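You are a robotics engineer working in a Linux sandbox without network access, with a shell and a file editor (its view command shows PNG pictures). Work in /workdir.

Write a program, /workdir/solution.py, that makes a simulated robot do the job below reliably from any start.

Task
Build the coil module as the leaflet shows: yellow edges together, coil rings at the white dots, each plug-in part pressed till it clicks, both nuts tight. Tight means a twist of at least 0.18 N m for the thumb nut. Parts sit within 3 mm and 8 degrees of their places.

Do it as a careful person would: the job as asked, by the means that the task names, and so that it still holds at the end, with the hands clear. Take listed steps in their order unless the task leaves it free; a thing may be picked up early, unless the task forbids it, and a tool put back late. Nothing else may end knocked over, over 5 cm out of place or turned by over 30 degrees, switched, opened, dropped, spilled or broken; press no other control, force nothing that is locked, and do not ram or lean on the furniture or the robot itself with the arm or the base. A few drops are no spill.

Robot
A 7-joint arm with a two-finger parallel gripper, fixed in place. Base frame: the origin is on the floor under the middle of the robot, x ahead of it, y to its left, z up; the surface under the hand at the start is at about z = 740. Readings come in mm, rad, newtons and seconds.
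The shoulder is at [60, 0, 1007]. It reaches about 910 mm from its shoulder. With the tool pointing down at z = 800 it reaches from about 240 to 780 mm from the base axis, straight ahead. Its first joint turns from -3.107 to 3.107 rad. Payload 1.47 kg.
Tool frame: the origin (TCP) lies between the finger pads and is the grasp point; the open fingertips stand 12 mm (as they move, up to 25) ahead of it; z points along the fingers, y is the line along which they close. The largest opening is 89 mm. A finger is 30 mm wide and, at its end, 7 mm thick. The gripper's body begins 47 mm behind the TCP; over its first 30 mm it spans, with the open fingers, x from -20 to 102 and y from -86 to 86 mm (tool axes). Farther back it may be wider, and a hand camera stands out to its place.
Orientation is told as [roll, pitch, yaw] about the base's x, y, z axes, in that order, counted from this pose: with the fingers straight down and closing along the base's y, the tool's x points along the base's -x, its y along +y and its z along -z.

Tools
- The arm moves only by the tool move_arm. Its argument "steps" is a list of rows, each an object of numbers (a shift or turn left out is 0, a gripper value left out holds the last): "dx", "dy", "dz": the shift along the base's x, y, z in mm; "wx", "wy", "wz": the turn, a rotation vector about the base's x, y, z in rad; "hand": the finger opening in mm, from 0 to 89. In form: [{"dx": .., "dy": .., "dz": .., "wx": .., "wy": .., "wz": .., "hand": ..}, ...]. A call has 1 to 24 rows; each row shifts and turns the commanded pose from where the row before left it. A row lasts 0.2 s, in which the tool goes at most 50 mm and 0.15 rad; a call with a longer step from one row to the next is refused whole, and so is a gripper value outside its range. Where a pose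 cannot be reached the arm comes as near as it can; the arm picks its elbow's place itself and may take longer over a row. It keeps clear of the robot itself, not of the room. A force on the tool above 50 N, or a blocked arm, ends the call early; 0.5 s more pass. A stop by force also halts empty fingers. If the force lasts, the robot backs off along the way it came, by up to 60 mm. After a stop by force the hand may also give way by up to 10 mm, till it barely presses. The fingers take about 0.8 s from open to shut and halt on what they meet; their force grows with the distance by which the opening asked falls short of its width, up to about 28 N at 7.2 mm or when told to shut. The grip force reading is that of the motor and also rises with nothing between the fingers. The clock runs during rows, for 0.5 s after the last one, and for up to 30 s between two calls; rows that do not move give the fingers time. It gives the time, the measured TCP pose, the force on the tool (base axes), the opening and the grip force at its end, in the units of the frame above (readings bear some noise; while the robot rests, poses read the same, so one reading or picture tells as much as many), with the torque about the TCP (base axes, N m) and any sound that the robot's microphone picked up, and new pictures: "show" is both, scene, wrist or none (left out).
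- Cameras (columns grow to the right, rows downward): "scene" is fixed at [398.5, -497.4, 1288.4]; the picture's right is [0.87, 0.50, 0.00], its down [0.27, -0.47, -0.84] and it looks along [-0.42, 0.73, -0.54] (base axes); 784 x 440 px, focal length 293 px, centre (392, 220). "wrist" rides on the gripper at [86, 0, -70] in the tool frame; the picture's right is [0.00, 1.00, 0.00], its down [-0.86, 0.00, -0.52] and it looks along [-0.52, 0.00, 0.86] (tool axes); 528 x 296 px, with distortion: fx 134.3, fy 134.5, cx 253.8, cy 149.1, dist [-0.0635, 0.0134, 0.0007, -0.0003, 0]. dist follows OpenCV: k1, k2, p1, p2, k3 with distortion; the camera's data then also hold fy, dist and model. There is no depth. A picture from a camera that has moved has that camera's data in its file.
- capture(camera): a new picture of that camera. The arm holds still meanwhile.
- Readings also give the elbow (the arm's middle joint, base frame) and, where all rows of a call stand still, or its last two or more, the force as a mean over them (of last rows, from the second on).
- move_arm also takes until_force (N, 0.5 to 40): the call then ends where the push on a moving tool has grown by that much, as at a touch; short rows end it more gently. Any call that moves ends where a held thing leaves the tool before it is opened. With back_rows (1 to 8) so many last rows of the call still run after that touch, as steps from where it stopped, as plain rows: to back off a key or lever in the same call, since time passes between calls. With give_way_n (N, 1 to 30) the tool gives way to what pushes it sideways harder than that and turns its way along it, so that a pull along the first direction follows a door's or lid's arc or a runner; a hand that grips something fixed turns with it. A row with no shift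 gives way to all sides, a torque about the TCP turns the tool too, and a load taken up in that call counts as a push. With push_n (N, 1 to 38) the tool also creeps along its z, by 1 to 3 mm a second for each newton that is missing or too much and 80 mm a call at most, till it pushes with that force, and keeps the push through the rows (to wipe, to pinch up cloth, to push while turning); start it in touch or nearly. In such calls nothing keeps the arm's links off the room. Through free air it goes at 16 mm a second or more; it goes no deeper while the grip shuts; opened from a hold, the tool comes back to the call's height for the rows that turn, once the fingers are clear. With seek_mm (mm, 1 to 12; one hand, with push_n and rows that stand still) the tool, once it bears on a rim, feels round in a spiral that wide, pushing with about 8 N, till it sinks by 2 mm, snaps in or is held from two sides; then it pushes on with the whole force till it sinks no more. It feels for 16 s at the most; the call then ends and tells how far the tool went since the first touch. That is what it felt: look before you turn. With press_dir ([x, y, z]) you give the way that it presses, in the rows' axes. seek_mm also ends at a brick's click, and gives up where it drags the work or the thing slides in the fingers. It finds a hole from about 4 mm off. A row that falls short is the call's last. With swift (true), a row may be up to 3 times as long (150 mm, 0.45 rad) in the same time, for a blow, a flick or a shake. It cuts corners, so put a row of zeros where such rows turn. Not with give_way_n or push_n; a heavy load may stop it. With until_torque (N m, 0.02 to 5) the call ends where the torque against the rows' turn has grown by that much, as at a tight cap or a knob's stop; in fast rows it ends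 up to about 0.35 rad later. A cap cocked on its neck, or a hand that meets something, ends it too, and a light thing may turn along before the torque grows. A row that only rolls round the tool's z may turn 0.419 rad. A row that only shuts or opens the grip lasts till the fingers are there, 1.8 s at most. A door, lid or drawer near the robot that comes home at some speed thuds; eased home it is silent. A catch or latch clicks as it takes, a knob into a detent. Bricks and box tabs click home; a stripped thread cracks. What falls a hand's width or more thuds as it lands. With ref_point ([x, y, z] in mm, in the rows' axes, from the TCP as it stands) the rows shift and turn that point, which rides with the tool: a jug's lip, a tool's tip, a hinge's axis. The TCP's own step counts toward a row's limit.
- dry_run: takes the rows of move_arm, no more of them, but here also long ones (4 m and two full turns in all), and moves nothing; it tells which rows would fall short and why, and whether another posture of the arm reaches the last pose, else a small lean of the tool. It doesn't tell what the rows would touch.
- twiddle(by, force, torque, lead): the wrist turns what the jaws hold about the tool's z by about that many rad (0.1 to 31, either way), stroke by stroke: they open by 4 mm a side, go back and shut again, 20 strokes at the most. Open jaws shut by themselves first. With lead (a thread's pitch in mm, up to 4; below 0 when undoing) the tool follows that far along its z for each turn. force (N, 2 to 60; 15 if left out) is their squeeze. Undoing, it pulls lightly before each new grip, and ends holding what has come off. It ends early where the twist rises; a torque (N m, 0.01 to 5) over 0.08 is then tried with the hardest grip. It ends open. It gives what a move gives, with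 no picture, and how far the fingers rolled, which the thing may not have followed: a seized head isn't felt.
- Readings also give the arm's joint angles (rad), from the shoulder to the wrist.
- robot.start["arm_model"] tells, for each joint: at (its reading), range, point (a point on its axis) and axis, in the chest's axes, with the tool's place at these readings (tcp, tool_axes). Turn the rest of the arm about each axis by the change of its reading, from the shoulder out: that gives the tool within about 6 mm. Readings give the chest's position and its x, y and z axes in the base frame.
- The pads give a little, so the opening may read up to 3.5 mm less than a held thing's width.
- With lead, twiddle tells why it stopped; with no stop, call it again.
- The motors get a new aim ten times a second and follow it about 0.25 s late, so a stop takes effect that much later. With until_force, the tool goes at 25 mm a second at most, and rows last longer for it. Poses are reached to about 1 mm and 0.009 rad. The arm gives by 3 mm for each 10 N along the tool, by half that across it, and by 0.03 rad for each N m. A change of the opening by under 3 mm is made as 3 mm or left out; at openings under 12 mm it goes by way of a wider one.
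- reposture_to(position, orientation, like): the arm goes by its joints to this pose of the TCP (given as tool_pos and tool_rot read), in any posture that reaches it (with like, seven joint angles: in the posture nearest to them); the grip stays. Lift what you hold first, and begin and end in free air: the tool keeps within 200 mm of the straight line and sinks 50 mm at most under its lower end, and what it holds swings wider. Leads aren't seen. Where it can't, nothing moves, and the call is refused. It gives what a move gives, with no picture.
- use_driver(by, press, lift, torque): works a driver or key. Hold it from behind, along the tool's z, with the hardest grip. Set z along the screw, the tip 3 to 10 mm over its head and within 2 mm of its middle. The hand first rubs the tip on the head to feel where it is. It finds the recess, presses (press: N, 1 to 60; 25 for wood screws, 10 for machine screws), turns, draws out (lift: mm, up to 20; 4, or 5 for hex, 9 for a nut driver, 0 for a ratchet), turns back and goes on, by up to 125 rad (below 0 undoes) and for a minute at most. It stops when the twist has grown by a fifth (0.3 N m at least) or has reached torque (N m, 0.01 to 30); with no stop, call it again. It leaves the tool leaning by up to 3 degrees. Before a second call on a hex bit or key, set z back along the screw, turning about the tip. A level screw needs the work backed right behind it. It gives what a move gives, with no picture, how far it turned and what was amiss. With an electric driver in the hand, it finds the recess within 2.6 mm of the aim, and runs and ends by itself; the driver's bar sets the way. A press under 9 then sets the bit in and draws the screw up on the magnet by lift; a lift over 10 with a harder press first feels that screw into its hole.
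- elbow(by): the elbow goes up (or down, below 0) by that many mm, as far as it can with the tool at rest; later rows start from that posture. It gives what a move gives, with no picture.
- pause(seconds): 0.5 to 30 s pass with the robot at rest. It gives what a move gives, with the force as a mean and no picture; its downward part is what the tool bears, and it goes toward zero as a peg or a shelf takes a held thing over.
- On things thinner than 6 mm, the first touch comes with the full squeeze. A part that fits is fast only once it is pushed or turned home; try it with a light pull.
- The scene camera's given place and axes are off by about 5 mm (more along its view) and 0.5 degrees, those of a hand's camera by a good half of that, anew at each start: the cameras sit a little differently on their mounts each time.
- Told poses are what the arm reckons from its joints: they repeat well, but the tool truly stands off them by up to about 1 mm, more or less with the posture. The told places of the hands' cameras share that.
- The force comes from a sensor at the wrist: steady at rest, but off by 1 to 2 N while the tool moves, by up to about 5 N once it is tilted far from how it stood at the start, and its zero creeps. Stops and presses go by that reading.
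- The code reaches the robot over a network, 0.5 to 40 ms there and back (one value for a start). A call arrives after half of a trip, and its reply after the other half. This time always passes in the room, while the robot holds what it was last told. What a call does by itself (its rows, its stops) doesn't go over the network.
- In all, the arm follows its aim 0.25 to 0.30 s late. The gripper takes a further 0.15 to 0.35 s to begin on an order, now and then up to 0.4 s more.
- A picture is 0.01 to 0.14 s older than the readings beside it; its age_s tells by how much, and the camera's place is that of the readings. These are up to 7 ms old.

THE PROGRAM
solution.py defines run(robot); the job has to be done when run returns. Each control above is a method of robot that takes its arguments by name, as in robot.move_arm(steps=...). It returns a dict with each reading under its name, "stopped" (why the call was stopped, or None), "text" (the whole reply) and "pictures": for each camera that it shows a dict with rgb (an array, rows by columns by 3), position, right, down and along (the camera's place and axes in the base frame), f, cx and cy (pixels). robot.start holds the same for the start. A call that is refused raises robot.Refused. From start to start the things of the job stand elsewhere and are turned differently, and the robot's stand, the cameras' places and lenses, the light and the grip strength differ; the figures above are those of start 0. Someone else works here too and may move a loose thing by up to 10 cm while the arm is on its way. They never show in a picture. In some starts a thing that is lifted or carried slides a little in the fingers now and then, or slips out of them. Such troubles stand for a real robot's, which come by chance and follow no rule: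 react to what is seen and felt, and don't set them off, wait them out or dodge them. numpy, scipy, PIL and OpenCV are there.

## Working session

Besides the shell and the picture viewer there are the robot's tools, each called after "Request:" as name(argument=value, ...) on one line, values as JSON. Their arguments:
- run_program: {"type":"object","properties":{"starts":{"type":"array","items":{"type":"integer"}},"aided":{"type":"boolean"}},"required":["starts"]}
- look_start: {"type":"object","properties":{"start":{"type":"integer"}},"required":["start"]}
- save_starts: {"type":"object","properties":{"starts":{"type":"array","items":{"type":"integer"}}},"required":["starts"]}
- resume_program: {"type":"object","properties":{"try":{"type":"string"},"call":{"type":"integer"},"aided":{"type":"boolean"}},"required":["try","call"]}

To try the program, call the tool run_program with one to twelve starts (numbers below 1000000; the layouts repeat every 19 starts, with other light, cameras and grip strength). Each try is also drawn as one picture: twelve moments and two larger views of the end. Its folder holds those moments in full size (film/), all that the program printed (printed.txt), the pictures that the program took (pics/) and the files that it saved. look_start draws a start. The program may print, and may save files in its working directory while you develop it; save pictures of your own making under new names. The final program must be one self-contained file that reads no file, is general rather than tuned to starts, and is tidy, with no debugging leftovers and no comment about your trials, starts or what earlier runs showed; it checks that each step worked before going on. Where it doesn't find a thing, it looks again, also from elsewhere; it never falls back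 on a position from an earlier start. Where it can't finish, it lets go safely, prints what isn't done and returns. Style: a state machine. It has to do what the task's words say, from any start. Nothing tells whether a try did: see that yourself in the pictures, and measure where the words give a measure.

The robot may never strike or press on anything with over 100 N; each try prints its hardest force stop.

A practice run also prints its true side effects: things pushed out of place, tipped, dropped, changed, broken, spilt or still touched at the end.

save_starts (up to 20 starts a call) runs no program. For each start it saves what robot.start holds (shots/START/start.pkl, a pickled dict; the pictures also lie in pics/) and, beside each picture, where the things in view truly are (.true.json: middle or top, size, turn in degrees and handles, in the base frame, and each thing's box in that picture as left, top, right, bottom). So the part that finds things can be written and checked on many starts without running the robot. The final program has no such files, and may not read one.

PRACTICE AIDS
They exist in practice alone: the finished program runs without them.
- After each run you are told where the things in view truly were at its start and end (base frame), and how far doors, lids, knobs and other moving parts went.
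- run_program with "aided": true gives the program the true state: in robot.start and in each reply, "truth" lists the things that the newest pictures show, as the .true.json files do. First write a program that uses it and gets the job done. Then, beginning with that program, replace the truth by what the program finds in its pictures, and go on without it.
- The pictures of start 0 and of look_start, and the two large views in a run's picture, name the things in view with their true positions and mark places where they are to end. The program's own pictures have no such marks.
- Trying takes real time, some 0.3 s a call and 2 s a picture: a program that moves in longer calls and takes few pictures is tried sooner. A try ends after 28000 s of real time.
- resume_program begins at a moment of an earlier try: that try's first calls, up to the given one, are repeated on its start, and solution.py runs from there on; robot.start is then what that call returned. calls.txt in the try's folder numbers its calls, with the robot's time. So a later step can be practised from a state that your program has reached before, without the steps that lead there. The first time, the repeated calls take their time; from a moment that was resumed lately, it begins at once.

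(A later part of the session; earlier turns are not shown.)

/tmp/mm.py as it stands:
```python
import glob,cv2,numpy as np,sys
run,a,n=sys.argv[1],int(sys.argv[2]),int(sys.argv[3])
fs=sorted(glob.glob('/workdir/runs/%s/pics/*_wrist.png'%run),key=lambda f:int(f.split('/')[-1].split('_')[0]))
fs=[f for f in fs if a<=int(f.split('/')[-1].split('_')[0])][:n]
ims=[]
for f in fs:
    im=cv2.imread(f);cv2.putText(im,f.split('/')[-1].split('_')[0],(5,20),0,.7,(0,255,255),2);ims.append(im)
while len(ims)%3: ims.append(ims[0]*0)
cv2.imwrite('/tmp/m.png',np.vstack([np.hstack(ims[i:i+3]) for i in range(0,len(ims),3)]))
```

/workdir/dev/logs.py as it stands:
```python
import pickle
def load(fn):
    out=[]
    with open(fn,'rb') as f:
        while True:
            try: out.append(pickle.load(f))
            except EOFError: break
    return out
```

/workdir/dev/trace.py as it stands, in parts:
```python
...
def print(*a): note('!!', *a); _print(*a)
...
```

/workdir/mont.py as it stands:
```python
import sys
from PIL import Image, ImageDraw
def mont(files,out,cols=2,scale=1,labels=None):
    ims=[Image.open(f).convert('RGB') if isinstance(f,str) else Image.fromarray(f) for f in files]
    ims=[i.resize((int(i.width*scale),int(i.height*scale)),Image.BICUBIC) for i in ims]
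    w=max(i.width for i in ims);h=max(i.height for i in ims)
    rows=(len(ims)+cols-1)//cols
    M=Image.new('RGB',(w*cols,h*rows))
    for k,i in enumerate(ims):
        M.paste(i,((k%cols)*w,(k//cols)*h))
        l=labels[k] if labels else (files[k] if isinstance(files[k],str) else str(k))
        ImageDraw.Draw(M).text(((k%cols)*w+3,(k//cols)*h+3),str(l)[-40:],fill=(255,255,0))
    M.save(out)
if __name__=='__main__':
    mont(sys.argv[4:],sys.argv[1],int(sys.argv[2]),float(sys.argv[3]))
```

```bash
cd /workdir; sed -n 1842,2160p solution.py
```

```text
    def run(self, state):
        while state:
            try:
                state = state()
            except (Trouble, ValueError, LookupError) as trouble:       # the last two: pictures that yield nothing
                print(f"{state.__name__}: {trouble}")
                self.setbacks += 1
                state = self.recover if self.setbacks < MOST_SETBACKS and state != self.give_up else self.give_up

    def due(self):
        """The kind whose turn it is, and its free places on the chassis."""
        for kind, places in self.steps:
            free = [place for place in places if not any(np.allclose(place, frame) for _, frame in self.world.fitted)]
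            if free:
                return kind, free
        return None, []

    def look_at(self, point, sides, height, slant=0.25):
        """Pictures of a point from several sides."""
        relief, views = self.world.relief(), []
        for side in sides:
            tool = self.arm.viewpoint(point, side, height, slant, relief)
            if tool is not None:
                self.arm.travel(tool, relief, hand=WIDE_OPEN)
                views.append(self.arm.look())
        return views

    def look_round(self, point, close=False):
        """Pictures of a point from all round, beginning on the side that the hand is nearest to."""
        way = np.sign(wrap(heading(self.arm.tool[:3, 0]) - heading(point - self.arm.kinematics.shoulder))) or 1
        if close:
            views = self.look_at(point, way * np.array((2.1, 0.7, -0.7, -2.1)), 150, 0.55)
        else:
            views = self.look_at(point, way * np.array((1.6, 0, -1.6)), 220)
        if len(views) < 2:
            raise Trouble("a place cannot be looked at")
        return views

    # ---- finding

    def survey(self):
        """Goes over the whole bench, each time by other stations."""
        if self.tours >= MOST_TOURS:
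            return self.give_up
        bench, views, offset = self.world.bench, [], next(self.offsets)
        self.tours += 1
        for first, count, depth, side in SURVEY_ROWS:
            for station in np.linspace(first, -first, count):
                views += self.look_at(apply(bench, (station + offset, depth + offset, 0)), [side], 215)
        self.world.take_stock(views)
        self.world.snags.clear()
        return self.find_module

    def find_module(self):
        """Looks at the chassis from near, and follows it if it has been moved."""
        world = self.world
        views = self.look_round(world.chassis.frame[:3, 3])
        if world.locate_module(views, wide=True) < MODULE_SCORE:
            return self.survey
        self.module_doubted = False
        if not world.fitted and not self.chassis_slid and (move := world.chassis_move(self.arm.kinematics)):
            self.part, self.move = world.chassis, move
            return self.slide_chassis
        return self.choose

    def slide_chassis(self):
        """Slides the chassis a little nearer, so that the hand gets at all of it."""
        arm, move = self.arm, self.move
        self.chassis_slid = True
        self.close_on(move.thing)
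        arm.follow([move.target @ self.hold], step=4.0)
        self.world.chassis.frame = self.let_go().frame
        return self.find_module

    def choose(self):
        """Picks the part that is to be fitted next."""
        kind, _ = self.due()
        if kind is None:
            return self.finish
        if self.module_doubted:
            return self.find_module
        candidates = [thing for thing in self.world.candidates(kind) if len(self.world.snags_at(thing)) < MOST_SNAGS]
        if not candidates:
            return self.survey
        self.part = candidates[0]
        return self.inspect

    def inspect(self):
        """Looks at the part and its neighbours closely, and follows it if it has been moved."""
        world, old = self.world, self.part
        if old.kind in COUNTS:
            views = self.look_round(old.centre, close=True)
            world.find_loose(views, pose((*old.centre[:2], TABLE_Z), world.bench[:3, :3]), 135, 135, doubted=old)
        else:
            world.find_askew(old, self.look_round(old.centre))
        distances = {np.linalg.norm(thing.centre - old.centre): thing for thing in world.candidates(old.kind)}
        if min(distances, default=np.inf) > 30:
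            print(f"the {old.kind} is not where it was")
            world.snags.append((old.centre, None))
            return self.choose
        self.part = distances[min(distances)]
        if self.part.score < CLOSE_SCORE.get(old.kind, 0):
            print(f"what looked like a {old.kind} is something else")
            world.forget(self.part)
            return self.choose
        return self.plan

    def plan(self):
        """Finds a way to fit the part or to place it better; failing that twice, to clear a neighbour away."""
        world, kinematics, part = self.world, self.arm.kinematics, self.part
        goals = [world.chassis.frame @ place for place in self.due()[1]]
        goals = [goal for goal in goals if is_over(part.frame, goal)] or goals
        self.move = world.plan(kinematics, part, goals)
        if self.move is None:
            world.snags.append((part.centre, None))
            clearing = len(world.snags_at(part)) > 1 and world.clearing(kinematics, part, goals)
            if not clearing:
                print(f"there is no way to take the {part.kind} as it lies")
                return self.choose
            self.part, self.move = clearing
        return self.pick

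    # ---- taking

    def pick(self):
        """Grips the part and lifts it."""
        thing = self.move.thing
        self.close_on(thing)
        self.world.forget(self.part)
        self.attempts = 0
        if thing.kind == "nut" and is_over(thing.frame, self.move.target):
            self.move.target = shifted(self.arm.tool @ inverse(self.hold), -Z * self.height_left())
            return self.screw
        if not self.arm.shift(retreat(self.arm.tool) * 14, step=5.0):
            raise Trouble(f"the {thing.kind} did not come up")
        return self.carry

    def close_on(self, thing):
        """Hovers over the thing, checks that it is still there, and grips it."""
        arm, world, move = self.arm, self.world, self.move
        grasp = thing.frame @ move.hold
        back = retreat(grasp) * self.clearance(thing, grasp, move.opening)
        arm.travel(shifted(grasp, back), world.relief(), hand=move.opening)
        view = arm.look()
        seen = improve(thing.kind, thing.frame, [view], FLAT, 1.0, 200)
        if seen.score < 0.6 * LEAST_SCORE[thing.kind] or np.linalg.norm(seen.centre - thing.centre) > 5:
            raise Trouble(f"the {thing.kind} is not as it was seen")
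        fit([thing], [view], [FLAT], world.things(self.part), (2, 1.5, 1.2))
        grasp = thing.frame @ move.hold
        arm.settle(shifted(grasp, back * 0.8), 0.8)
        arm.touch(grasp, 6, 4.0)
        hold = move.hold @ pose(apply(inverse(grasp), arm.tool[:3, 3]) * (1, 0, 1))
        planned, reached = move.pinch.under_pads(np.array([move.hold[:3, 3], hold[:3, 3]]))[0]
        if reached < 0.55 * planned:
            raise Trouble(f"the fingers met something over the {thing.kind}")
        self.pinch()
        self.take_hold(hold)

    def pinch(self):
        """Shuts the fingers and checks by their opening what is between them."""
        self.arm.grip(0)
        if not -3.5 < self.arm.gap - self.move.pinch.width < 2.0 or self.arm.gap < 0.5:
            raise Trouble(f"the {self.move.thing.kind} is not between the pads as it should be")

    @staticmethod
    def clearance(thing, tool, opening):
        """How far the hand must rise for the fingertips to be well over the thing."""
        return apply(thing.frame, thing.shape.extremes)[:, 2].max() - apply(tool, Z * fingertip(opening))[2] + 19

    def take_hold(self, hold):
        shape = self.move.thing.shape
        self.hold = hold
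        self.arm.load = apply(inverse(hold), np.r_[shape.extremes, shape.skin[0][::6]])

    def let_go(self):
        """Opens the fingers and draws them clear of the thing; returns where it is left."""
        arm, move = self.arm, self.move
        thing = Thing(move.thing.kind, arm.tool @ inverse(self.hold), 1.0)
        arm.grip(move.release)
        self.hold, arm.load = None, arm.load[:0]
        arm.shift(retreat(arm.tool) * self.clearance(thing, arm.tool, move.release), step=12.0)
        return thing

    def carry(self):
        """Brings the thing over its target and lines it up by sight, first from high up, then from near."""
        arm, move, kind = self.arm, self.move, self.move.thing.kind
        relief, entry = self.world.relief(), Z * (self.entry_height() + 6)
        arm.travel(arm.over(shifted(move.target @ self.hold, entry + 15 * Z), relief, 15), relief)
        view = self.check_hold(relief)
        self.unloaded = arm.weigh()
        aimed = move.slotted or move.final and kind != "board"
        if aimed:
            self.aim(view)
        goal = shifted(move.target @ self.hold, entry)
        if not arm.follow([shifted(goal, Z * max(0, arm.tool[2, 3] - goal[2, 3] - 10)), shifted(goal, 12 * Z), goal], step=16.0):
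            raise Trouble(f"the {kind} met something on its way down")
        if aimed:
            self.aim(arm.look())
        arm.settle(shifted(move.target @ self.hold, entry), 0.4 if move.final or move.slotted else 1.0)
        if not move.final:
            return self.set_down
        return self.plug if kind in SOCKETS else self.screw if kind == "nut" else self.thread

    def check_hold(self, relief):
        """Sees how the thing sits in the hand, in doubt also against other backgrounds; returns the view from here."""
        arm, here = self.arm, self.arm.tool
        shots = [(here, arm.look())]
        hold = in_hand(self.move, self.hold, shots, self.world.things())
        if self.attempts or (np.array(gap_between(inverse(hold), inverse(self.hold))) > (5, 0.04)).any():
            for aside in (50, -50):
                tool = arm.over(shifted(here, aside * unit(here[:3, 1] * (1, 1, 0)) + 15 * Z), relief, 15)
                if arm.kinematics.solve(tool) is not None:
                    arm.travel(tool, relief)
                    shots.append((arm.tool, arm.look()))
            arm.travel(here, relief)
            hold = in_hand(self.move, self.hold, shots, self.world.things())
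        self.take_hold(hold)
        return shots[0][1]

    def aim(self, view):
        """Corrects the target by where the picture shows the module, or the tray."""
        world, move, kind = self.world, self.move, self.move.thing.kind
        held = self.arm.tool @ inverse(self.hold)
        view.cover([apply(held, piece) for piece in move.thing.shape.pieces[kind == "cover":]])
        base = world.big["tray"] if move.slotted else world.chassis
        place = inverse(base.frame) @ move.target
        if move.slotted:
            fit([base], [view], [FLAT], world.things(base), (2, 1.5, 1.2))
        elif world.locate_module([view]) < MODULE_SCORE:
            self.module_doubted = True
            raise Trouble("the module is not where it was")
        move.target = base.frame @ place

    def entry_height(self):
        return self.world.entry_height(self.move.thing.kind, self.move.target) if self.move.final else SOCKET_HEIGHT

    def height_left(self):
        """How far the held thing is over its target."""
        return (self.arm.tool @ inverse(self.hold))[2, 3] - self.move.target[2, 3]

    # ---- putting

    def set_down(self):
        """Leaves the thing where it can be taken anew; feels for the fuse's slot."""
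        arm, move = self.arm, self.move
        asides = sorted(lattice(*[(0, 1.5, -1.5, 3, -3)] * 2, [0]), key=np.linalg.norm)
        for aside in asides[:21 if move.slotted else 1]:
            goal = move.target @ pose(aside) @ self.hold
            if aside.any():
                arm.shift(3 * Z)
                arm.settle(shifted(goal, Z * self.height_left()))
            arm.touch(shifted(goal, -10 * Z), 3)
            if self.height_left() < 4:
                break
        if move.slotted and self.height_left() > 4:
            arm.shift(15 * Z)
            raise Trouble("the fuse does not go into its slot on the tray")
        self.let_go()
        self.part = Thing(move.thing.kind, move.target, 1.0)
        self.world.remember(self.part)
        self.regrips += 1
        if self.regrips % MOST_REGRIPS == 0:
            return self.survey
        if self.module_doubted or self.part.kind != self.due()[0]:
            return self.choose
        return self.plan if move.thing.kind in SOCKETS and move.target[2, 2] > 0.999 else self.inspect

    def plug(self):
        """Feels the part into its socket and presses till it clicks."""
        self.arm.heard = ""
        self.arm.touch(self.move.target @ self.hold, 3)
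        return self.press_home(((10, None), (20, None), (26, 3)) if self.move.thing.kind == "fuse" else ((24, 4), (32, None)))

    def press_home(self, presses):
        """Presses with each force in turn, feeling round as far as given, until the click is heard."""
        arm = self.arm
        for force, seek in presses:
            if "snap" not in arm.heard and (force < 30 or self.is_in_socket()):
                arm.press(force, seek)
        if "snap" not in arm.heard:
            return self.draw_out
        self.let_go()
        return self.count_in

    def is_in_socket(self):
        miss = (self.arm.tool @ inverse(self.hold) - self.move.target)[:3, 3]
        return np.hypot(*miss[:2]) < 5 and -4 < miss[2] < SOCKET_HEIGHT - 2

    def draw_out(self):
        """Draws out a part that has not clicked, unless it sticks so that the board would come along."""
        arm = self.arm
        arm.ease(self.unloaded)
        height = self.height_left()
        for _ in range(3 if self.is_in_socket() else 0):
            arm.shift(4 * Z)
            if (self.unloaded - arm.weigh())[2] > 1.2:
                arm.shift(Z * (height - self.height_left()))
                return self.press_anew
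        return self.try_again

    def press_anew(self):
        """Grips a part that sticks half way anew, from straight over its place, and presses again."""
        arm, move = self.arm, self.move
        self.attempts += 1
        if self.attempts > 4:
            self.let_go()
            return self.give_up
        arm.grip(move.release)
        arm.follow([shifted(move.target @ self.hold, Z * max(2, self.height_left()))], step=3.0)
        self.pinch()
        return self.press_home(((20, None), (34, None)))

    def thread(self):
        """Lowers the board, a sleeve or the cover over the studs, feeling round wherever it catches."""
        arm, seeks = self.arm, 0
        for _ in range(8):
            before = self.height_left()
            arm.touch(shifted(self.move.target @ self.hold, -6 * Z), 5, 4.0)
```

```bash
cd /workdir; sed -n 1398,1660p solution.py; sed -n 2231,2300p solution.py; grep -n "SURVEY_ROWS\|MOST_\|CLOSE_SCORE" solution.py | head
```

```text
# ---------------------------------------------------------------- what is where

COUNTS = {"sleeve": 2, "capacitor": 2, "relay": 2, "terminal": 1, "fuse": 1, "nut": 2, "coil": 8}
# scores from which a find is believed
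LEAST_SCORE = {"coil": 0.28, "sleeve": 0.33, "capacitor": 0.35, "relay": 0.35, "terminal": 0.38, "fuse": 0.38, "nut": 0.38,
               "chassis": 0.4, "board": 0.42, "cover": 0.3, "rack": 0.33, "tray": 0.38, "holder": 0.38,
               "board rest": 0.4, "cover rest": 0.3, "leaflet foot": 0.2}
HEADINGS = {"board": np.arange(0, 360, 6), "cover": np.arange(0, 180, 5), "leaflet foot": np.arange(-30, 31, 3)}
SURE_MARGIN = 0.13               # from this much over the least score, it is not looked for anew
CLOSE_SCORE = {"fuse": 0.52}     # from near; other red things come close to the least score
MODULE_SCORE = 0.15
CLUTTER_HEIGHT = 28.0
MODULE_TOP = 118.0
# the most that the hand may lean while it fits a thing, and what each radian of that costs
FITTING_LEAN = {"board": (0.8, 2), "cover": (0.8, 2), "nut": (0.07, 50), "sleeve": (0.3, 8)}
# places on the chassis that need an upright hand, and how far from the shoulder they may be for that
UPRIGHT_PLACES = np.array([(-STUD_X, 0, 694), (STUD_X, 0, 694), *[(*at, 715) for at in SOCKETS["relay"]]])


def mark_of(thing):
    return apply(thing.frame, MARKS[thing.kind][1])


def is_pegged(thing, plate):
    """Whether the thing may well sit on a peg of the holder or on a stud of the chassis."""
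    mark = mark_of(thing)
    high_and_sure = thing.kind in ("sleeve", "nut") and thing.score > 0.52 and mark[2] > TABLE_Z + 40
    return plate.distance(mark[None]) < 1 and (plate.kind == "holder" or plate.kind == "chassis" and high_and_sure)


def is_double(thing, other, views):
    """Whether the thing is only another reading of the other's paint, or could not be where it is for the other."""
    mark = mark_of(thing)
    if thing.kind != other.kind:
        return thing.clashes(other) or other.distance(mark[None]) < 1 and not is_pegged(thing, other)
    eyes = itertools.compress((view.eye for view in views), nearness(views, mark[None])[:, 0])
    return thing.clashes(other) or np.median([np.linalg.norm(np.cross(mark_of(other) - mark, unit(eye - mark))) for eye in eyes]) < 9


def freedom_of(kind):
    return FREE if kind in PINCHES and kind != "chassis" else FLAT


class World:
    """All that is known about the bench."""

    def __init__(self, shoulder, views):
        self.shoulder = shoulder
        self.bench, self.half_width = find_bench(views)
        self.big, self.loose = {"leaflet": Thing("back row", self.bench @ pose((0, 365, 0)))}, []
        self.fitted = []                # kinds with their frames on the chassis
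        size = np.array(Relief.SIZE) // 4
        self.cells = (lattice(*map(np.arange, size), [0]) * 4 * Relief.CELL + Relief.CORNER).reshape(*size, 3)
        self.bare = np.zeros(size, bool)
        self.explained = np.zeros(size, bool)
        self.snags = []                 # places where taking a thing did not work, each with the tool's pose or None

    @property
    def chassis(self):
        return self.big["chassis"]

    def module(self):
        return [Thing(kind, self.chassis.frame @ frame) for kind, frame in self.fitted]

    def things(self, *without):
        return [thing for thing in [*self.big.values(), *self.loose] if thing not in without] + self.module()

    def needed(self, kind):
        return COUNTS.get(kind, 1) - sum(fitted == kind for fitted, _ in self.fitted)

    def snags_at(self, thing):
        return [tool for place, tool in self.snags if np.linalg.norm(place - thing.centre) < 12]

    def candidates(self, kind):
        """The things of a kind that are yet to be fitted: the sure, standing and topmost ones first."""
        things = sorted((thing for thing in [*self.big.values(), *self.loose] if thing.kind == kind), key=lambda thing: -thing.score)
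        spare = things[self.needed(kind):]
        return sorted(things, key=lambda thing: (len(self.snags_at(thing)) + 2 * (thing in spare),
                                                 thing.score < LEAST_SCORE[kind] + SURE_MARGIN, -round(thing.centre[2] / 4)))

    def forget(self, thing):
        self.loose = [other for other in self.loose if other is not thing]
        if self.big.get(thing.kind) is thing:
            del self.big[thing.kind]
            self.explained &= self.covered([thing]) <= self.covered(self.things())

    def remember(self, thing):
        if thing.kind in COUNTS:
            self.loose.append(thing)
        else:
            self.big[thing.kind] = thing

    def on_bench(self, local, inset):
        return (np.abs(local[..., 0]) < self.half_width - inset) & (local[..., 1] > inset)

    def possible(self, points):
        """Which points a part might be at: within reach, and not in the air before the bench."""
        local = apply(inverse(self.bench), points)
        return (local[:, 1] > 1.3 * (local[:, 2] - 30)) & (np.linalg.norm((points - self.shoulder)[:, :2], axis=1) < 900)

    def relief(self, *without):
        """The heights of the known things, of what else covers the table, of the back wall and the robot."""
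        unknown = ndimage.binary_opening(self.on_bench(self.cells, 15) & ~self.bare & ~self.explained, np.ones((2, 2)))
        column = np.linalg.norm((apply(self.bench, self.cells) - self.shoulder)[..., :2], axis=2) < 90
        heights = np.max([unknown * CLUTTER_HEIGHT, column * 330, (self.cells[..., 1] > BENCH_DEPTH) * 900], 0)
        return Relief(self.bench, self.things(*without), np.kron(heights, np.ones((4, 4))).astype(np.float32))

    def note_bare_table(self, views):
        points = apply(self.bench, self.cells)
        for view in views:
            near = np.linalg.norm(points - view.eye, axis=2) < 480
            self.bare |= near & (sample(view.paints[0] & view.clear, view.project(points)) > 0.6)
        self.explained |= self.covered(self.things())

    def covered(self, things):
        """The cells of the table that lie under the things or right beside them."""
        return Relief(self.bench, things).heights(apply(self.bench, self.cells), 14) > 0

    def find_big(self, kind, views, around=None, reach=130):
        """Looks for a big thing, all over the bench or round a place; returns whether it was found."""
        if kind == "leaflet foot":
            region = self.bench @ pose((0, 450, 0)), 250, 110
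        elif around is None:
            region = self.bench @ pose((0, 300, 0)), self.half_width, 300
        else:
            region = pose((*around[:2], TABLE_Z), self.bench[:3, :3]), reach, reach
        known = [other for other in self.big.values() if other.kind in MARKS and other.kind != kind]
        thing = find_plate(kind, views, *region, HEADINGS.get(kind, np.arange(-54, 55, 6)), known * (around is None))
        if thing is None or thing.score < LEAST_SCORE[kind]:
            return False
        self.remember(Thing("leaflet", thing.frame, thing.score) if kind == "leaflet foot" else thing)
        return True

    def take_stock(self, views):
        """Finds everything anew in views of the whole bench; the first time also how the camera sits."""
        placed = ["chassis", *dict(self.fitted)] if self.fitted else []
        if placed:
            self.locate_module(views, wide=True)
        for kinds in (("chassis", "board"), ("tray", "holder", "rack"), ("cover", "leaflet foot")):
            for kind in kinds:
                if kind not in placed and not self.confirm(self.big.get(kind), views):
                    self.find_big(kind, views)
            if "chassis" not in self.big:
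                raise Trouble("the chassis is not to be seen")
            plates = list(filter(None, map(self.big.get, ("chassis", "board", "tray", "holder", "rack"))))
            if not placed and "cover" not in kinds:
                fit(plates, views, [freedom_of(plate.kind) for plate in plates], plates,
                    np.repeat((4, 3, 2, 1.5, 1.2), 6), calibrate=True)
        for kind in ("board", "cover"):
            if kind in self.big and kind + " rest" not in self.big:
                self.find_big(kind + " rest", views, self.big[kind].centre)
        self.find_loose(views, self.bench @ pose((0, 290, 0)), self.half_width, 330)

    def confirm(self, thing, views):
        """Refits a known big thing; returns whether it is still there."""
        if thing is None:
            return False
        found = improve(thing.kind, thing.frame, views, freedom_of(thing.kind), 3.0)
        if found.score < 0.8 * LEAST_SCORE[thing.kind]:
            return False
        fit([found], views, [freedom_of(thing.kind)], self.things(thing))
        thing.frame, thing.score = found.frame, found.score
        return True

    def add_fitted(self, kind, place):
        self.fitted.append((kind, place))
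        self.drop_phantoms()
        SHAPES["module"] = module_shape(self.fitted)

    def drop_phantoms(self):
        """Forgets finds on the module that are rather its own paint: weak ones, and those of which enough are sure elsewhere."""
        def is_phantom(thing):
            bar = max(thing.score, LEAST_SCORE[thing.kind] + SURE_MARGIN)
            better = sum(other.kind == thing.kind and other.score > bar for other in self.loose)
            return ((better >= self.needed(thing.kind) or thing.score < CLOSE_SCORE.get(thing.kind, 0))
                    and self.chassis.distance((thing.centre * (1, 1, 0) + Z * (TABLE_Z + 5))[None]) <= 0)

        self.loose = list(itertools.filterfalse(is_phantom, self.loose))

    def locate_module(self, views, wide=False):
        """Sets the chassis by close views of all that is built so far; returns how well they bear that out."""
        kind, frame = "module" if self.fitted else "chassis", self.chassis.frame
        found = Thing(kind, frame, rate(SHAPES[kind], frame[None], views, 0.8)[0])
        rivals = [improve(kind, frame, views, FLAT, 3.0)]
        if wide and rivals[0].score < LEAST_SCORE["chassis"]:
            slides = lattice(*[np.arange(-120, 121, 8)] * 2, np.radians(np.arange(-60, 61, 5)))
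            rivals += best_guesses(kind, frame @ poses(slides * (1, 1, 0), turns(slides * Z)), views, FLAT, 3)
        found = max([found, *rivals], key=lambda thing: thing.score + 0.05 * (thing is found))
        if found.score > MODULE_SCORE:
            fit([found], views, [FREE if wide and not self.fitted else FLAT], self.loose, (2, 1.5, 1.2, 1.2))
            self.chassis.frame = flat_pose(*found.frame[:3, 3], heading(found.frame[:3, 0]))
        return found.score

    def find_askew(self, old, views):
        """Finds the board or the cover anew round its last place, however it lies."""
        found = [improve(old.kind, old.frame, views, FREE, 3.0, MODULE_TOP)]
        space = Space(views, pose((*old.centre[:2], TABLE_Z)), 135, 135, self.possible, MODULE_TOP + 35)
        for patch in space.patches(MARKS[old.kind][0], 3, self.things(old)):
            found += spot(old.kind, patch, views, MODULE_TOP)
        best = max(found, key=lambda thing: thing.score + 0.015 * (thing is found[0]))
        if best.score < 0.9 * LEAST_SCORE[old.kind] or np.linalg.norm(best.centre - old.centre) > 30:
            self.forget(old)
        if best.score >= 0.9 * LEAST_SCORE[old.kind]:
            fit([best], views, [FREE], self.things(old))
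            self.remember(best)
        self.note_bare_table(views)

    def find_loose(self, views, frame, half_width, half_depth, doubted=None):
        """Finds the small parts in a region anew."""
        def inside(thing):
            mark = mark_of(thing)
            return ((np.abs(apply(inverse(frame), mark)[:2]) < (half_width - 8, half_depth - 8)).all()
                    and np.count_nonzero(nearness(views, mark[None])) > 1)

        old = [thing for thing in self.loose if inside(thing)]
        self.loose = [thing for thing in self.loose if thing not in old]
        ground, known = self.relief(), self.things()
        found = [improve(thing.kind, thing.frame, views, FREE, 2.5, self.highest(ground, thing.centre)) for thing in old]
        sure = [new for new, thing in zip(found, old) if new.score > LEAST_SCORE[new.kind] + SURE_MARGIN and thing is not doubted]
        for kind, (plate, homes) in HOMES.items():
            kept = [Thing(kind, self.big[plate].frame @ home) for home in homes if plate in self.big]
            kept = [improve(kind, thing.frame, views, FLAT, 1.0) for thing in filter(inside, kept)]
            kept = [Thing(kind, thing.frame, thing.score + 0.08) for thing in kept if thing.score > LEAST_SCORE[kind]]
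            found += kept
            sure += [thing for thing in kept if not any(thing.clashes(other) for other in sure)]
        space = Space(views, frame, half_width, half_depth, self.possible, max(85, self.highest_foot + 15))
        for kind in COUNTS:
            believed = sure + [thing for thing in self.loose if thing.score > LEAST_SCORE[thing.kind] + SURE_MARGIN]
            wanted = max(self.needed(kind) - sum(thing.kind == kind for thing in believed), getattr(doubted, "kind", None) == kind)
            for patch in space.patches(MARKS[kind][0], 2 * wanted + 4, known + sure) if wanted > 0 else ():
                found += spot(kind, patch, views, self.highest(ground, patch))
        for thing in sorted(found, key=lambda thing: -thing.score):
            if thing.kind == "sleeve" and thing.frame[2, 2] < 0:
                thing.frame = thing.frame @ pose(76 * Z, turn(math.pi * X))
            better = sum(other.kind == thing.kind and other.score > thing.score for other in self.loose)
            if (thing.score > LEAST_SCORE[thing.kind] and better <= self.needed(thing.kind) and inside(thing)
                    and not any(is_double(thing, other, views) for other in self.things())):
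                self.loose.append(thing)
        for thing in filter(found.__contains__, self.loose):
            if thing.kind == "nut":
                rest_nut(thing, views, self.highest(ground, thing.centre))
            fit([thing], views, [FREE], self.things(), (2, 1.5, 1.2, 1.2))
            lay_flat(thing, views, self.things(thing))
            if thing.kind == "nut" and abs(thing.frame[2, 2]) > 0.98 and not is_pegged(thing, self.chassis):
                face_nut(thing, views)
        self.drop_phantoms()
        self.note_bare_table(views)

    @property
    def highest_foot(self):
        return 45 if self.needed("cover") else MODULE_TOP

    def highest(self, ground, point):
        """How high over the table a part's foot may be near that point."""
        return float(np.clip(ground.heights(point, 25), 12, self.highest_foot)) + 2

    def free_spots(self, relief, room, near, count=14):
        """Well separated bare places within easy reach, each with a cost."""
        points = apply(self.bench, self.cells)
        bare = ndimage.binary_erosion(self.bare, disc(room / 6 - 1)) & self.on_bench(self.cells, 55)
        points = points[bare & (relief.heights(points, room) == 0)]
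        reach = np.linalg.norm((points - self.shoulder)[:, :2], axis=1)
        costs = (np.maximum(0, np.abs(reach - 510) - 90) / 80 + np.linalg.norm(points - near, axis=1) / 500
    def look_under(self):
        """Looks at what the board has hidden."""
        world, place = self.world, self.move.thing.centre
        views = self.look_round(place)
        world.find_big("board rest", views, place)
        world.find_loose(views, pose((*place[:2], TABLE_Z), world.bench[:3, :3]), 170, 170)
        return self.choose

    # ---- ending

    def recover(self):
        """Puts back what the hand holds, or gets the empty hand clear; then looks at the part again."""
        arm, move = self.arm, self.move
        if self.hold is not None and arm.gap > max(0.5, move.pinch.width - 4):
            self.world.snags.append((move.thing.centre, move.thing.frame @ move.hold))
            move.target, move.release, move.final, move.slotted = move.thing.frame, move.opening, False, False
            return self.carry
        if self.hold is not None:
            self.part = Thing(move.thing.kind, arm.tool @ inverse(self.hold))
            self.part.frame = grounded(self.part.shape, self.part.frame[None], 10)[0]
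            self.world.remember(self.part)
        self.hold, arm.load = None, arm.load[:0]
        if move is None:
            return self.survey
        self.world.snags.append((self.part.centre, move.thing.frame @ move.hold))
        arm.grip(max(arm.gap, move.opening))
        arm.shift(retreat(arm.tool) * 30, step=10.0)
        return self.inspect if self.part.kind == self.due()[0] else self.choose

    def give_up(self):
        kind, places = self.due()
        print(f"Not done: {len(places)} x {kind}, and the steps after it.")
        if self.hold is not None:
            self.arm.touch(shifted(self.arm.tool, Z * (TABLE_Z - self.arm.tool[2, 3])), 3)
            self.let_go()

    def finish(self):
        self.arm.shift(Z * 40)
        print("The coil module is built.")


def run(robot):
    job = Job(robot)
    job.run(job.survey)
1407:CLOSE_SCORE = {"fuse": 0.52}     # from near; other red things come close to the least score
1572:            return ((better >= self.needed(thing.kind) or thing.score < CLOSE_SCORE.get(thing.kind, 0))
1771:MOST_SETBACKS, MOST_TOURS, MOST_SNAGS, MOST_REGRIPS = 40, 3, 4, 6
1774:SURVEY_ROWS = ((-480, 7, 110, -1.3), (450, 6, 330, 0.0), (-420, 6, 440, 1.0), (450, 7, 70, 1.3))
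1850:                state = self.recover if self.setbacks < MOST_SETBACKS and state != self.give_up else self.give_up
1885:        if self.tours >= MOST_TOURS:
1889:        for first, count, depth, side in SURVEY_ROWS:
1924:        candidates = [thing for thing in self.world.candidates(kind) if len(self.world.snags_at(thing)) < MOST_SNAGS]
1944:        if self.part.score < CLOSE_SCORE.get(old.kind, 0):
2104:        if self.regrips % MOST_REGRIPS == 0:
```

```bash
cd /workdir/; export OMP_NUM_THREADS=1; python - <<'E'
import json,glob,os
fs=sorted(glob.glob("runs/036_start67/pics/*_wrist.json"),key=lambda f:int(os.path.basename(f).split("_")[0]))
print(len(fs))
out=[]
for f in fs:
    n=int(os.path.basename(f).split("_")[0]);d=json.load(open(f))
    if n<100 or n>1080: out.append("%d:%s"%(n,[round(x) for x in d["position"]]))
print(" ".join(out))
E
python /tmp/mm.py 036_start67 1 27; cat dev/base.py; ls src dev
```

```text
358
0:[81, 377, 1186] 4:[-81, 766, 955] 6:[-8, 674, 954] 9:[78, 532, 956] 13:[164, 385, 954] 17:[246, 229, 957] 19:[313, 66, 956] 24:[370, -84, 956] 27:[587, 121, 956] 29:[483, 294, 955] 32:[376, 461, 954] 34:[268, 621, 955] 36:[164, 776, 955] 41:[62, 832, 954] 44:[104, 725, 954] 47:[186, 660, 995] 49:[277, 578, 1006] 54:[356, 451, 971] 56:[440, 330, 957] 60:[577, 228, 1013] 65:[331, 24, 954] 67:[272, 184, 955] 70:[113, 261, 955] 74:[24, 374, 953] 79:[-55, 494, 954] 81:[-135, 615, 956] 84:[-211, 740, 955] 88:[351, 509, 958] 91:[430, 524, 959] 93:[441, 445, 959] 96:[154, 757, 960] 98:[103, 816, 960] 1084:[193, 224, 960] 1087:[136, 301, 838] 1093:[82, 259, 960] 1095:[109, 292, 960] 1100:[188, 227, 959] 1103:[128, 295, 855] 1114:[75, 261, 959] 1116:[101, 295, 959] 1121:[181, 231, 959] 1124:[119, 309, 821] 1136:[67, 260, 959] 1138:[92, 295, 959] 1143:[173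, 234, 960] 1147:[102, 299, 848] 1157:[57, 260, 959] 1159:[80, 297, 959] 1164:[165, 238, 959] 1168:[99, 301, 840] 1174:[55, 261, 959] 1176:[79, 297, 959] 1181:[163, 239, 959] 1185:[96, 312, 828] 1192:[52, 263, 959] 1194:[96, 309, 959] 1199:[161, 244, 960] 1207:[76, 191, 909] 1217:[52, 262, 959] 1219:[76, 298, 959] 1224:[161, 241, 960] 1228:[95, 312, 817] 1240:[53, 262, 960] 1242:[75, 299, 959] 1247:[161, 242, 960] 1256:[76, 192, 912] 1266:[52, 263, 959] 1268:[95, 309, 959] 1273:[160, 243, 959] 1277:[96, 306, 843] 1288:[52, 264, 959] 1290:[94, 310, 958] 1295:[161, 245, 959] 1303:[76, 195, 909] 1311:[52, 265, 960] 1315:[95, 309, 960] 1320:[160, 244, 959] 1325:[94, 314, 829] 1331:[52, 265, 960] 1333:[94, 310, 959] 1338:[160, 245, 959] 1347:[77, 193, 910] 1358:[54, 263, 959] 1360:[97, 309, 959] 1365:[162, 244, 960] 1369:[96, 313, 825] 1375:[54, 264, 960] 1377:[95, 309, 958] 1382:[162, 244, 960] 1392:[77, 195, 909] 1403:[53, 263, 960] 1407:[96, 308, 961] 1412:[162, 242, 959] 1416:[97, 301, 844] 1426:[54, 260, 960] 1428:[75, 298, 959] 1433:[162, 239, 959] 1437:[94, 302, 845] 1443:[52, 261, 959] 1445:[76, 298, 959] 1450:[160, 241, 960] 1458:[77, 193, 911] 1468:[52, 264, 960] 1470:[94, 308, 959] 1476:[161, 244, 960] 1484:[74, 196, 909] 1493:[52, 264, 960] 1497:[95, 309, 960] 1502:[161, 245, 959] 1506:[97, 302, 844] 1517:[52, 262, 960] 1519:[96, 307, 959] 1524:[161, 242, 960] 1528:[98, 313, 826] 1534:[54, 264, 960] 1536:[96, 309, 960] 1541:[162, 244, 959] 1549:[78, 195, 909] 1560:[53, 264, 960] 1564:[96, 308, 960] 1569:[162, 242, 960] 1573:[96, 301, 844] 1585:[54, 262, 960] 1587:[76, 297, 959] 1592:[162, 241, 959] 1600:[76, 195, 910] 1604:[53, 263, 959] 1608:[95, 309, 960] 1613:[161, 243, 959] 1621:[77, 190, 909] 1631:[54, 262, 960] 1633:[75, 297, 959] 1638:[161, 241, 960] 1643:[97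, 312, 824] 1649:[54, 263, 959] 1651:[97, 308, 959] 1656:[163, 241, 960] 1664:[76, 190, 908] 1676:[54, 261, 960] 1678:[77, 297, 959] 1683:[162, 239, 959] 1687:[94, 311, 830] 1693:[52, 262, 959] 1695:[94, 308, 960] 1700:[160, 243, 960] 1704:[95, 302, 848] 1716:[51, 262, 958] 1718:[94, 307, 960] 1723:[160, 242, 960] 1733:[76, 194, 912] 1744:[51, 264, 959] 1746:[94, 309, 960] 1751:[160, 245, 959] 1759:[75, 191, 911] 1769:[52, 262, 959] 1771:[96, 307, 959] 1776:[161, 241, 960] 1780:[97, 314, 828] 1786:[53, 263, 959] 1788:[95, 310, 960] 1793:[160, 244, 960] 1797:[97, 313, 826] 1803:[53, 264, 960] 1805:[96, 309, 958] 1810:[162, 243, 960] 1818:[76, 192, 908] 1830:[54, 263, 960] 1832:[96, 308, 959] 1837:[162, 241, 960] 1841:[98, 312, 823] 1847:[55, 263, 961] 1849:[96, 308, 959] 1854:[163, 242, 960] 1862:[76, 190, 907]
import sys,os,json,glob,pickle,time
os.chdir('/workdir');sys.path[:0]=['/workdir','/workdir/dev']
def source(upto='z'):
    return '\n\n'.join(open(f).read() for f in sorted(glob.glob('src/*.py')) if os.path.basename(f)[0]<=upto)
_src=source(os.environ.get('UPTO','z'));open('/tmp/SRC%d.py'%os.getpid(),'w').write(_src);os.replace('/tmp/SRC%d.py'%os.getpid(),'/tmp/SRC.py')
exec(compile(_src,'/tmp/SRC.py','exec'),globals())
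from mosaic import survey as old_survey,pictures
def survey(n):
    fn=[f for f in glob.glob('runs/0*_start%d/log.pkl'%n) if f.split('/')[1][:3] in('015','016','021','022')]
    if fn and fn[0].split('/')[1][:3]>'020':
        st,P=pictures(fn[0]);return st,P[:20 if P[19]['call']<48 else 19]
    return pictures(fn[0]) if fn else old_survey(n)
from mont import mont
from logs import load
TRUTH=json.load(open('dev/truth.json'))
def truth(n,name): return [t for t in TRUTH[str(n%19)] if t['name']==name]
np.set_printoptions(precision=2,suppress=True,linewidth=170)
COL={'coil':(255,0,255),'board':(255,0,0),'chassis':(255,0,0)}
def crop(view,c,half,n=300,things=(),col=(255,255,0)):
    c=np.array(c,float);d=unit(c-view.eye);ex=unit(view.frame[:3,0]-d*(d@view.frame[:3,0]));ey=np.cross(d,ex)
    g=(np.arange(n)+.5)/n*2*half-half
    im=sample(view.image,view.project(c+g[None,:,None]*ex+g[:,None,None]*ey),cv2.INTER_CUBIC)
    im=np.ascontiguousarray(np.clip(im,0,255).astype(np.uint8))
    for t in things:
        P=apply(t.frame,t.shape.outline(apply(inverse(t.frame),view.eye),half/n*(8 if n<500 else 12))[0])-view.eye
        P=P*(np.linalg.norm(c-view.eye)/(P@d))[:,None]
        for u,v in zip((P@ex+half)/2/half*n,(P@ey+half)/2/half*n):
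            if 0<=u<n and 0<=v<n: im[int(v),int(u)]=COL.get(t.kind,col)
    return im
def overlay(view,things,k=2):
    im=np.clip(cv2.resize(view.image*(.5+.5/255*view.clear[...,None]),None,fx=k,fy=k,interpolation=cv2.INTER_CUBIC),0,255).astype(np.uint8)
    for t in things:
        P=apply(t.frame,t.shape.outline(apply(inverse(t.frame),view.eye),2.5)[0])
        for u,v in (view.project(P)+.5)*k:
            if 0<=u<im.shape[1] and 0<=v<im.shape[0]: im[int(v),int(u)]=COL.get(t.kind,(255,255,0))
    return im
def top(view,frame,z,w,h,res,grid=10,at=(0,0)):
    xs=np.arange(-w/2,w/2,res)+res/2+at[0];ys=-(np.arange(-h/2,h/2,res)+res/2)+at[1]
    P=np.stack(np.broadcast_arrays(xs[None],ys[:,None],z),-1)
    im=np.ascontiguousarray(np.clip(sample(view.image,view.project(apply(frame,P)),cv2.INTER_CUBIC),0,255).astype(np.uint8))
    if grid:
        for x in range(-500,500,grid):
            for y in range(-500,500,grid):
                u,v=int((x-at[0]+w/2)/res),int((h/2-y+at[1])/res)
                if 0<=u<im.shape[1] and 0<=v<im.shape[0]: cv2.circle(im,(u,v),2 if x%50==0 and y%50==0 else 0,(255,0,0),-1)
    return im
def tool_of(r): return pose(r['tool_pos'],Rotation.from_euler('xyz',r['tool_rot']).as_matrix()@np.diag([-1.,1,-1]))
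def xview(p,cam):
    v=View(p,cam,245);v.tool=tool_of(p['reading']);v.gap=p['reading']['finger_gap']
    v.cover([apply(v.tool,c) for c in box_corners(*hand_boxes(v.gap))[:12] if c[:,2].min()>-90])
    return v
def show(f): return '%s yaw %.2f z-axis %s'%(f[:3,3],np.degrees(heading(f[:3,0])),np.round(f[:2,2]*57.3,1))
def cam11():
    c=Camera();c.mount=pickle.load(open('dev/mount11b.pkl','rb'));return c
def stock(n):
    B,hw,m,T=pickle.load(open('dev/stock%d.pkl'%n,'rb'));st,pics=survey(n);cam=Camera();cam.mount=m
    return st,B,hw,[Thing(*t) for t in T],[xview(p,cam) for p in pics]
import zlib
def state(run,call=None):
    fs=sorted(glob.glob('runs/%s/state_*.pkl'%run));f=[x for x in fs if call is None or int(x[-8:-4])<=call][-1]
    S=pickle.loads(zlib.decompress(open(f,'rb').read()))
    kin=Kinematics.__new__(Kinematics);kin.__dict__.update(S['kin']);cam=Camera();cam.mount,cam.table=S['mount'],S['table']
    w=World.__new__(World);w.__dict__.update(S['world']);size=np.array(Relief.SIZE)//4
    w.cells=(lattice(*map(np.arange,size),[0])*4*Relief.CELL+Relief.CORNER).reshape(*size,3)
    w.big={k:Thing(*t) for k,t in w.big.items()};w.loose=[Thing(*t) for t in w.loose]
    return kin,cam,w
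def views_of(run,cam,a,b,base=0):
    out=[]
    for p in pictures('runs/%s/log.pkl'%run)[1]:
        if a<=p['call']+base<=b: v=xview(p,cam);v.call=p['call']+base;v.truth=p['truth'];out.append(v)
    return out
dev:
back.py
bare0.pkl
bare1.pkl
bare10.pkl
bare11.pkl
bare12.pkl
bare13.pkl
bare16.pkl
bare18.pkl
bare2.pkl
bare3.pkl
bare4.pkl
bare5.pkl
bare6.pkl
bare7.pkl
bare8.pkl
bare9.pkl
base.py
benches.py
big.pkl
build.py
bundle.py
cam.py
d1.py
dims.py
e.py
ed.py
exp1.py
exp2.py
exp3.py
exp_orbit.py
exparm.py
explib.py
fake.py
fit_big.py
fit_ch.py
fit_rest.py
fit_small.py
ih_026_start21.pkl
ih_026_start22.pkl
ih_026_start23.pkl
ih_026_start47.pkl
ih_027_start24.pkl
ih_027_start30.pkl
ih_027_start31.pkl
ih_027_start48.pkl
ihlib.py
logs.py
mosaic.py
mount11.pkl
mount11b.pkl
nutlib.py
nutset.py
pics.py
record.py
replay.py
st11.py
stock0.pkl
stock1.pkl
stock10.pkl
stock11.pkl
stock12.pkl
stock13.pkl
stock16.pkl
stock18.pkl
stock2.pkl
stock3.pkl
stock4.pkl
stock5.pkl
stock6.pkl
stock7.pkl
stock8.pkl
stock9.pkl
stuck_6_fuse.pkl
stuck_7_capacitor.pkl
stuck_7_nut.pkl
stuck_7_relay.pkl
subset.py
survey1.py
survey2.py
t606.py
t_bench.py
t_coil.py
t_moves.py
t_nut.py
t_paint.py
t_plan.py
t_plates.py
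t_rest.py
t_stock.py
t_stuck.py
t_top.py
tcover.py
tr.sh
trace.py
truth.json
x.py
y.py

src:
a_geometry.py
b_kinematics.py
c_shapes.py
d_view.py
e_hand.py
f_models.py
g_search.py
h_relief.py
i_arm.py
j_grasps.py
k_world.py
l_job.py
```

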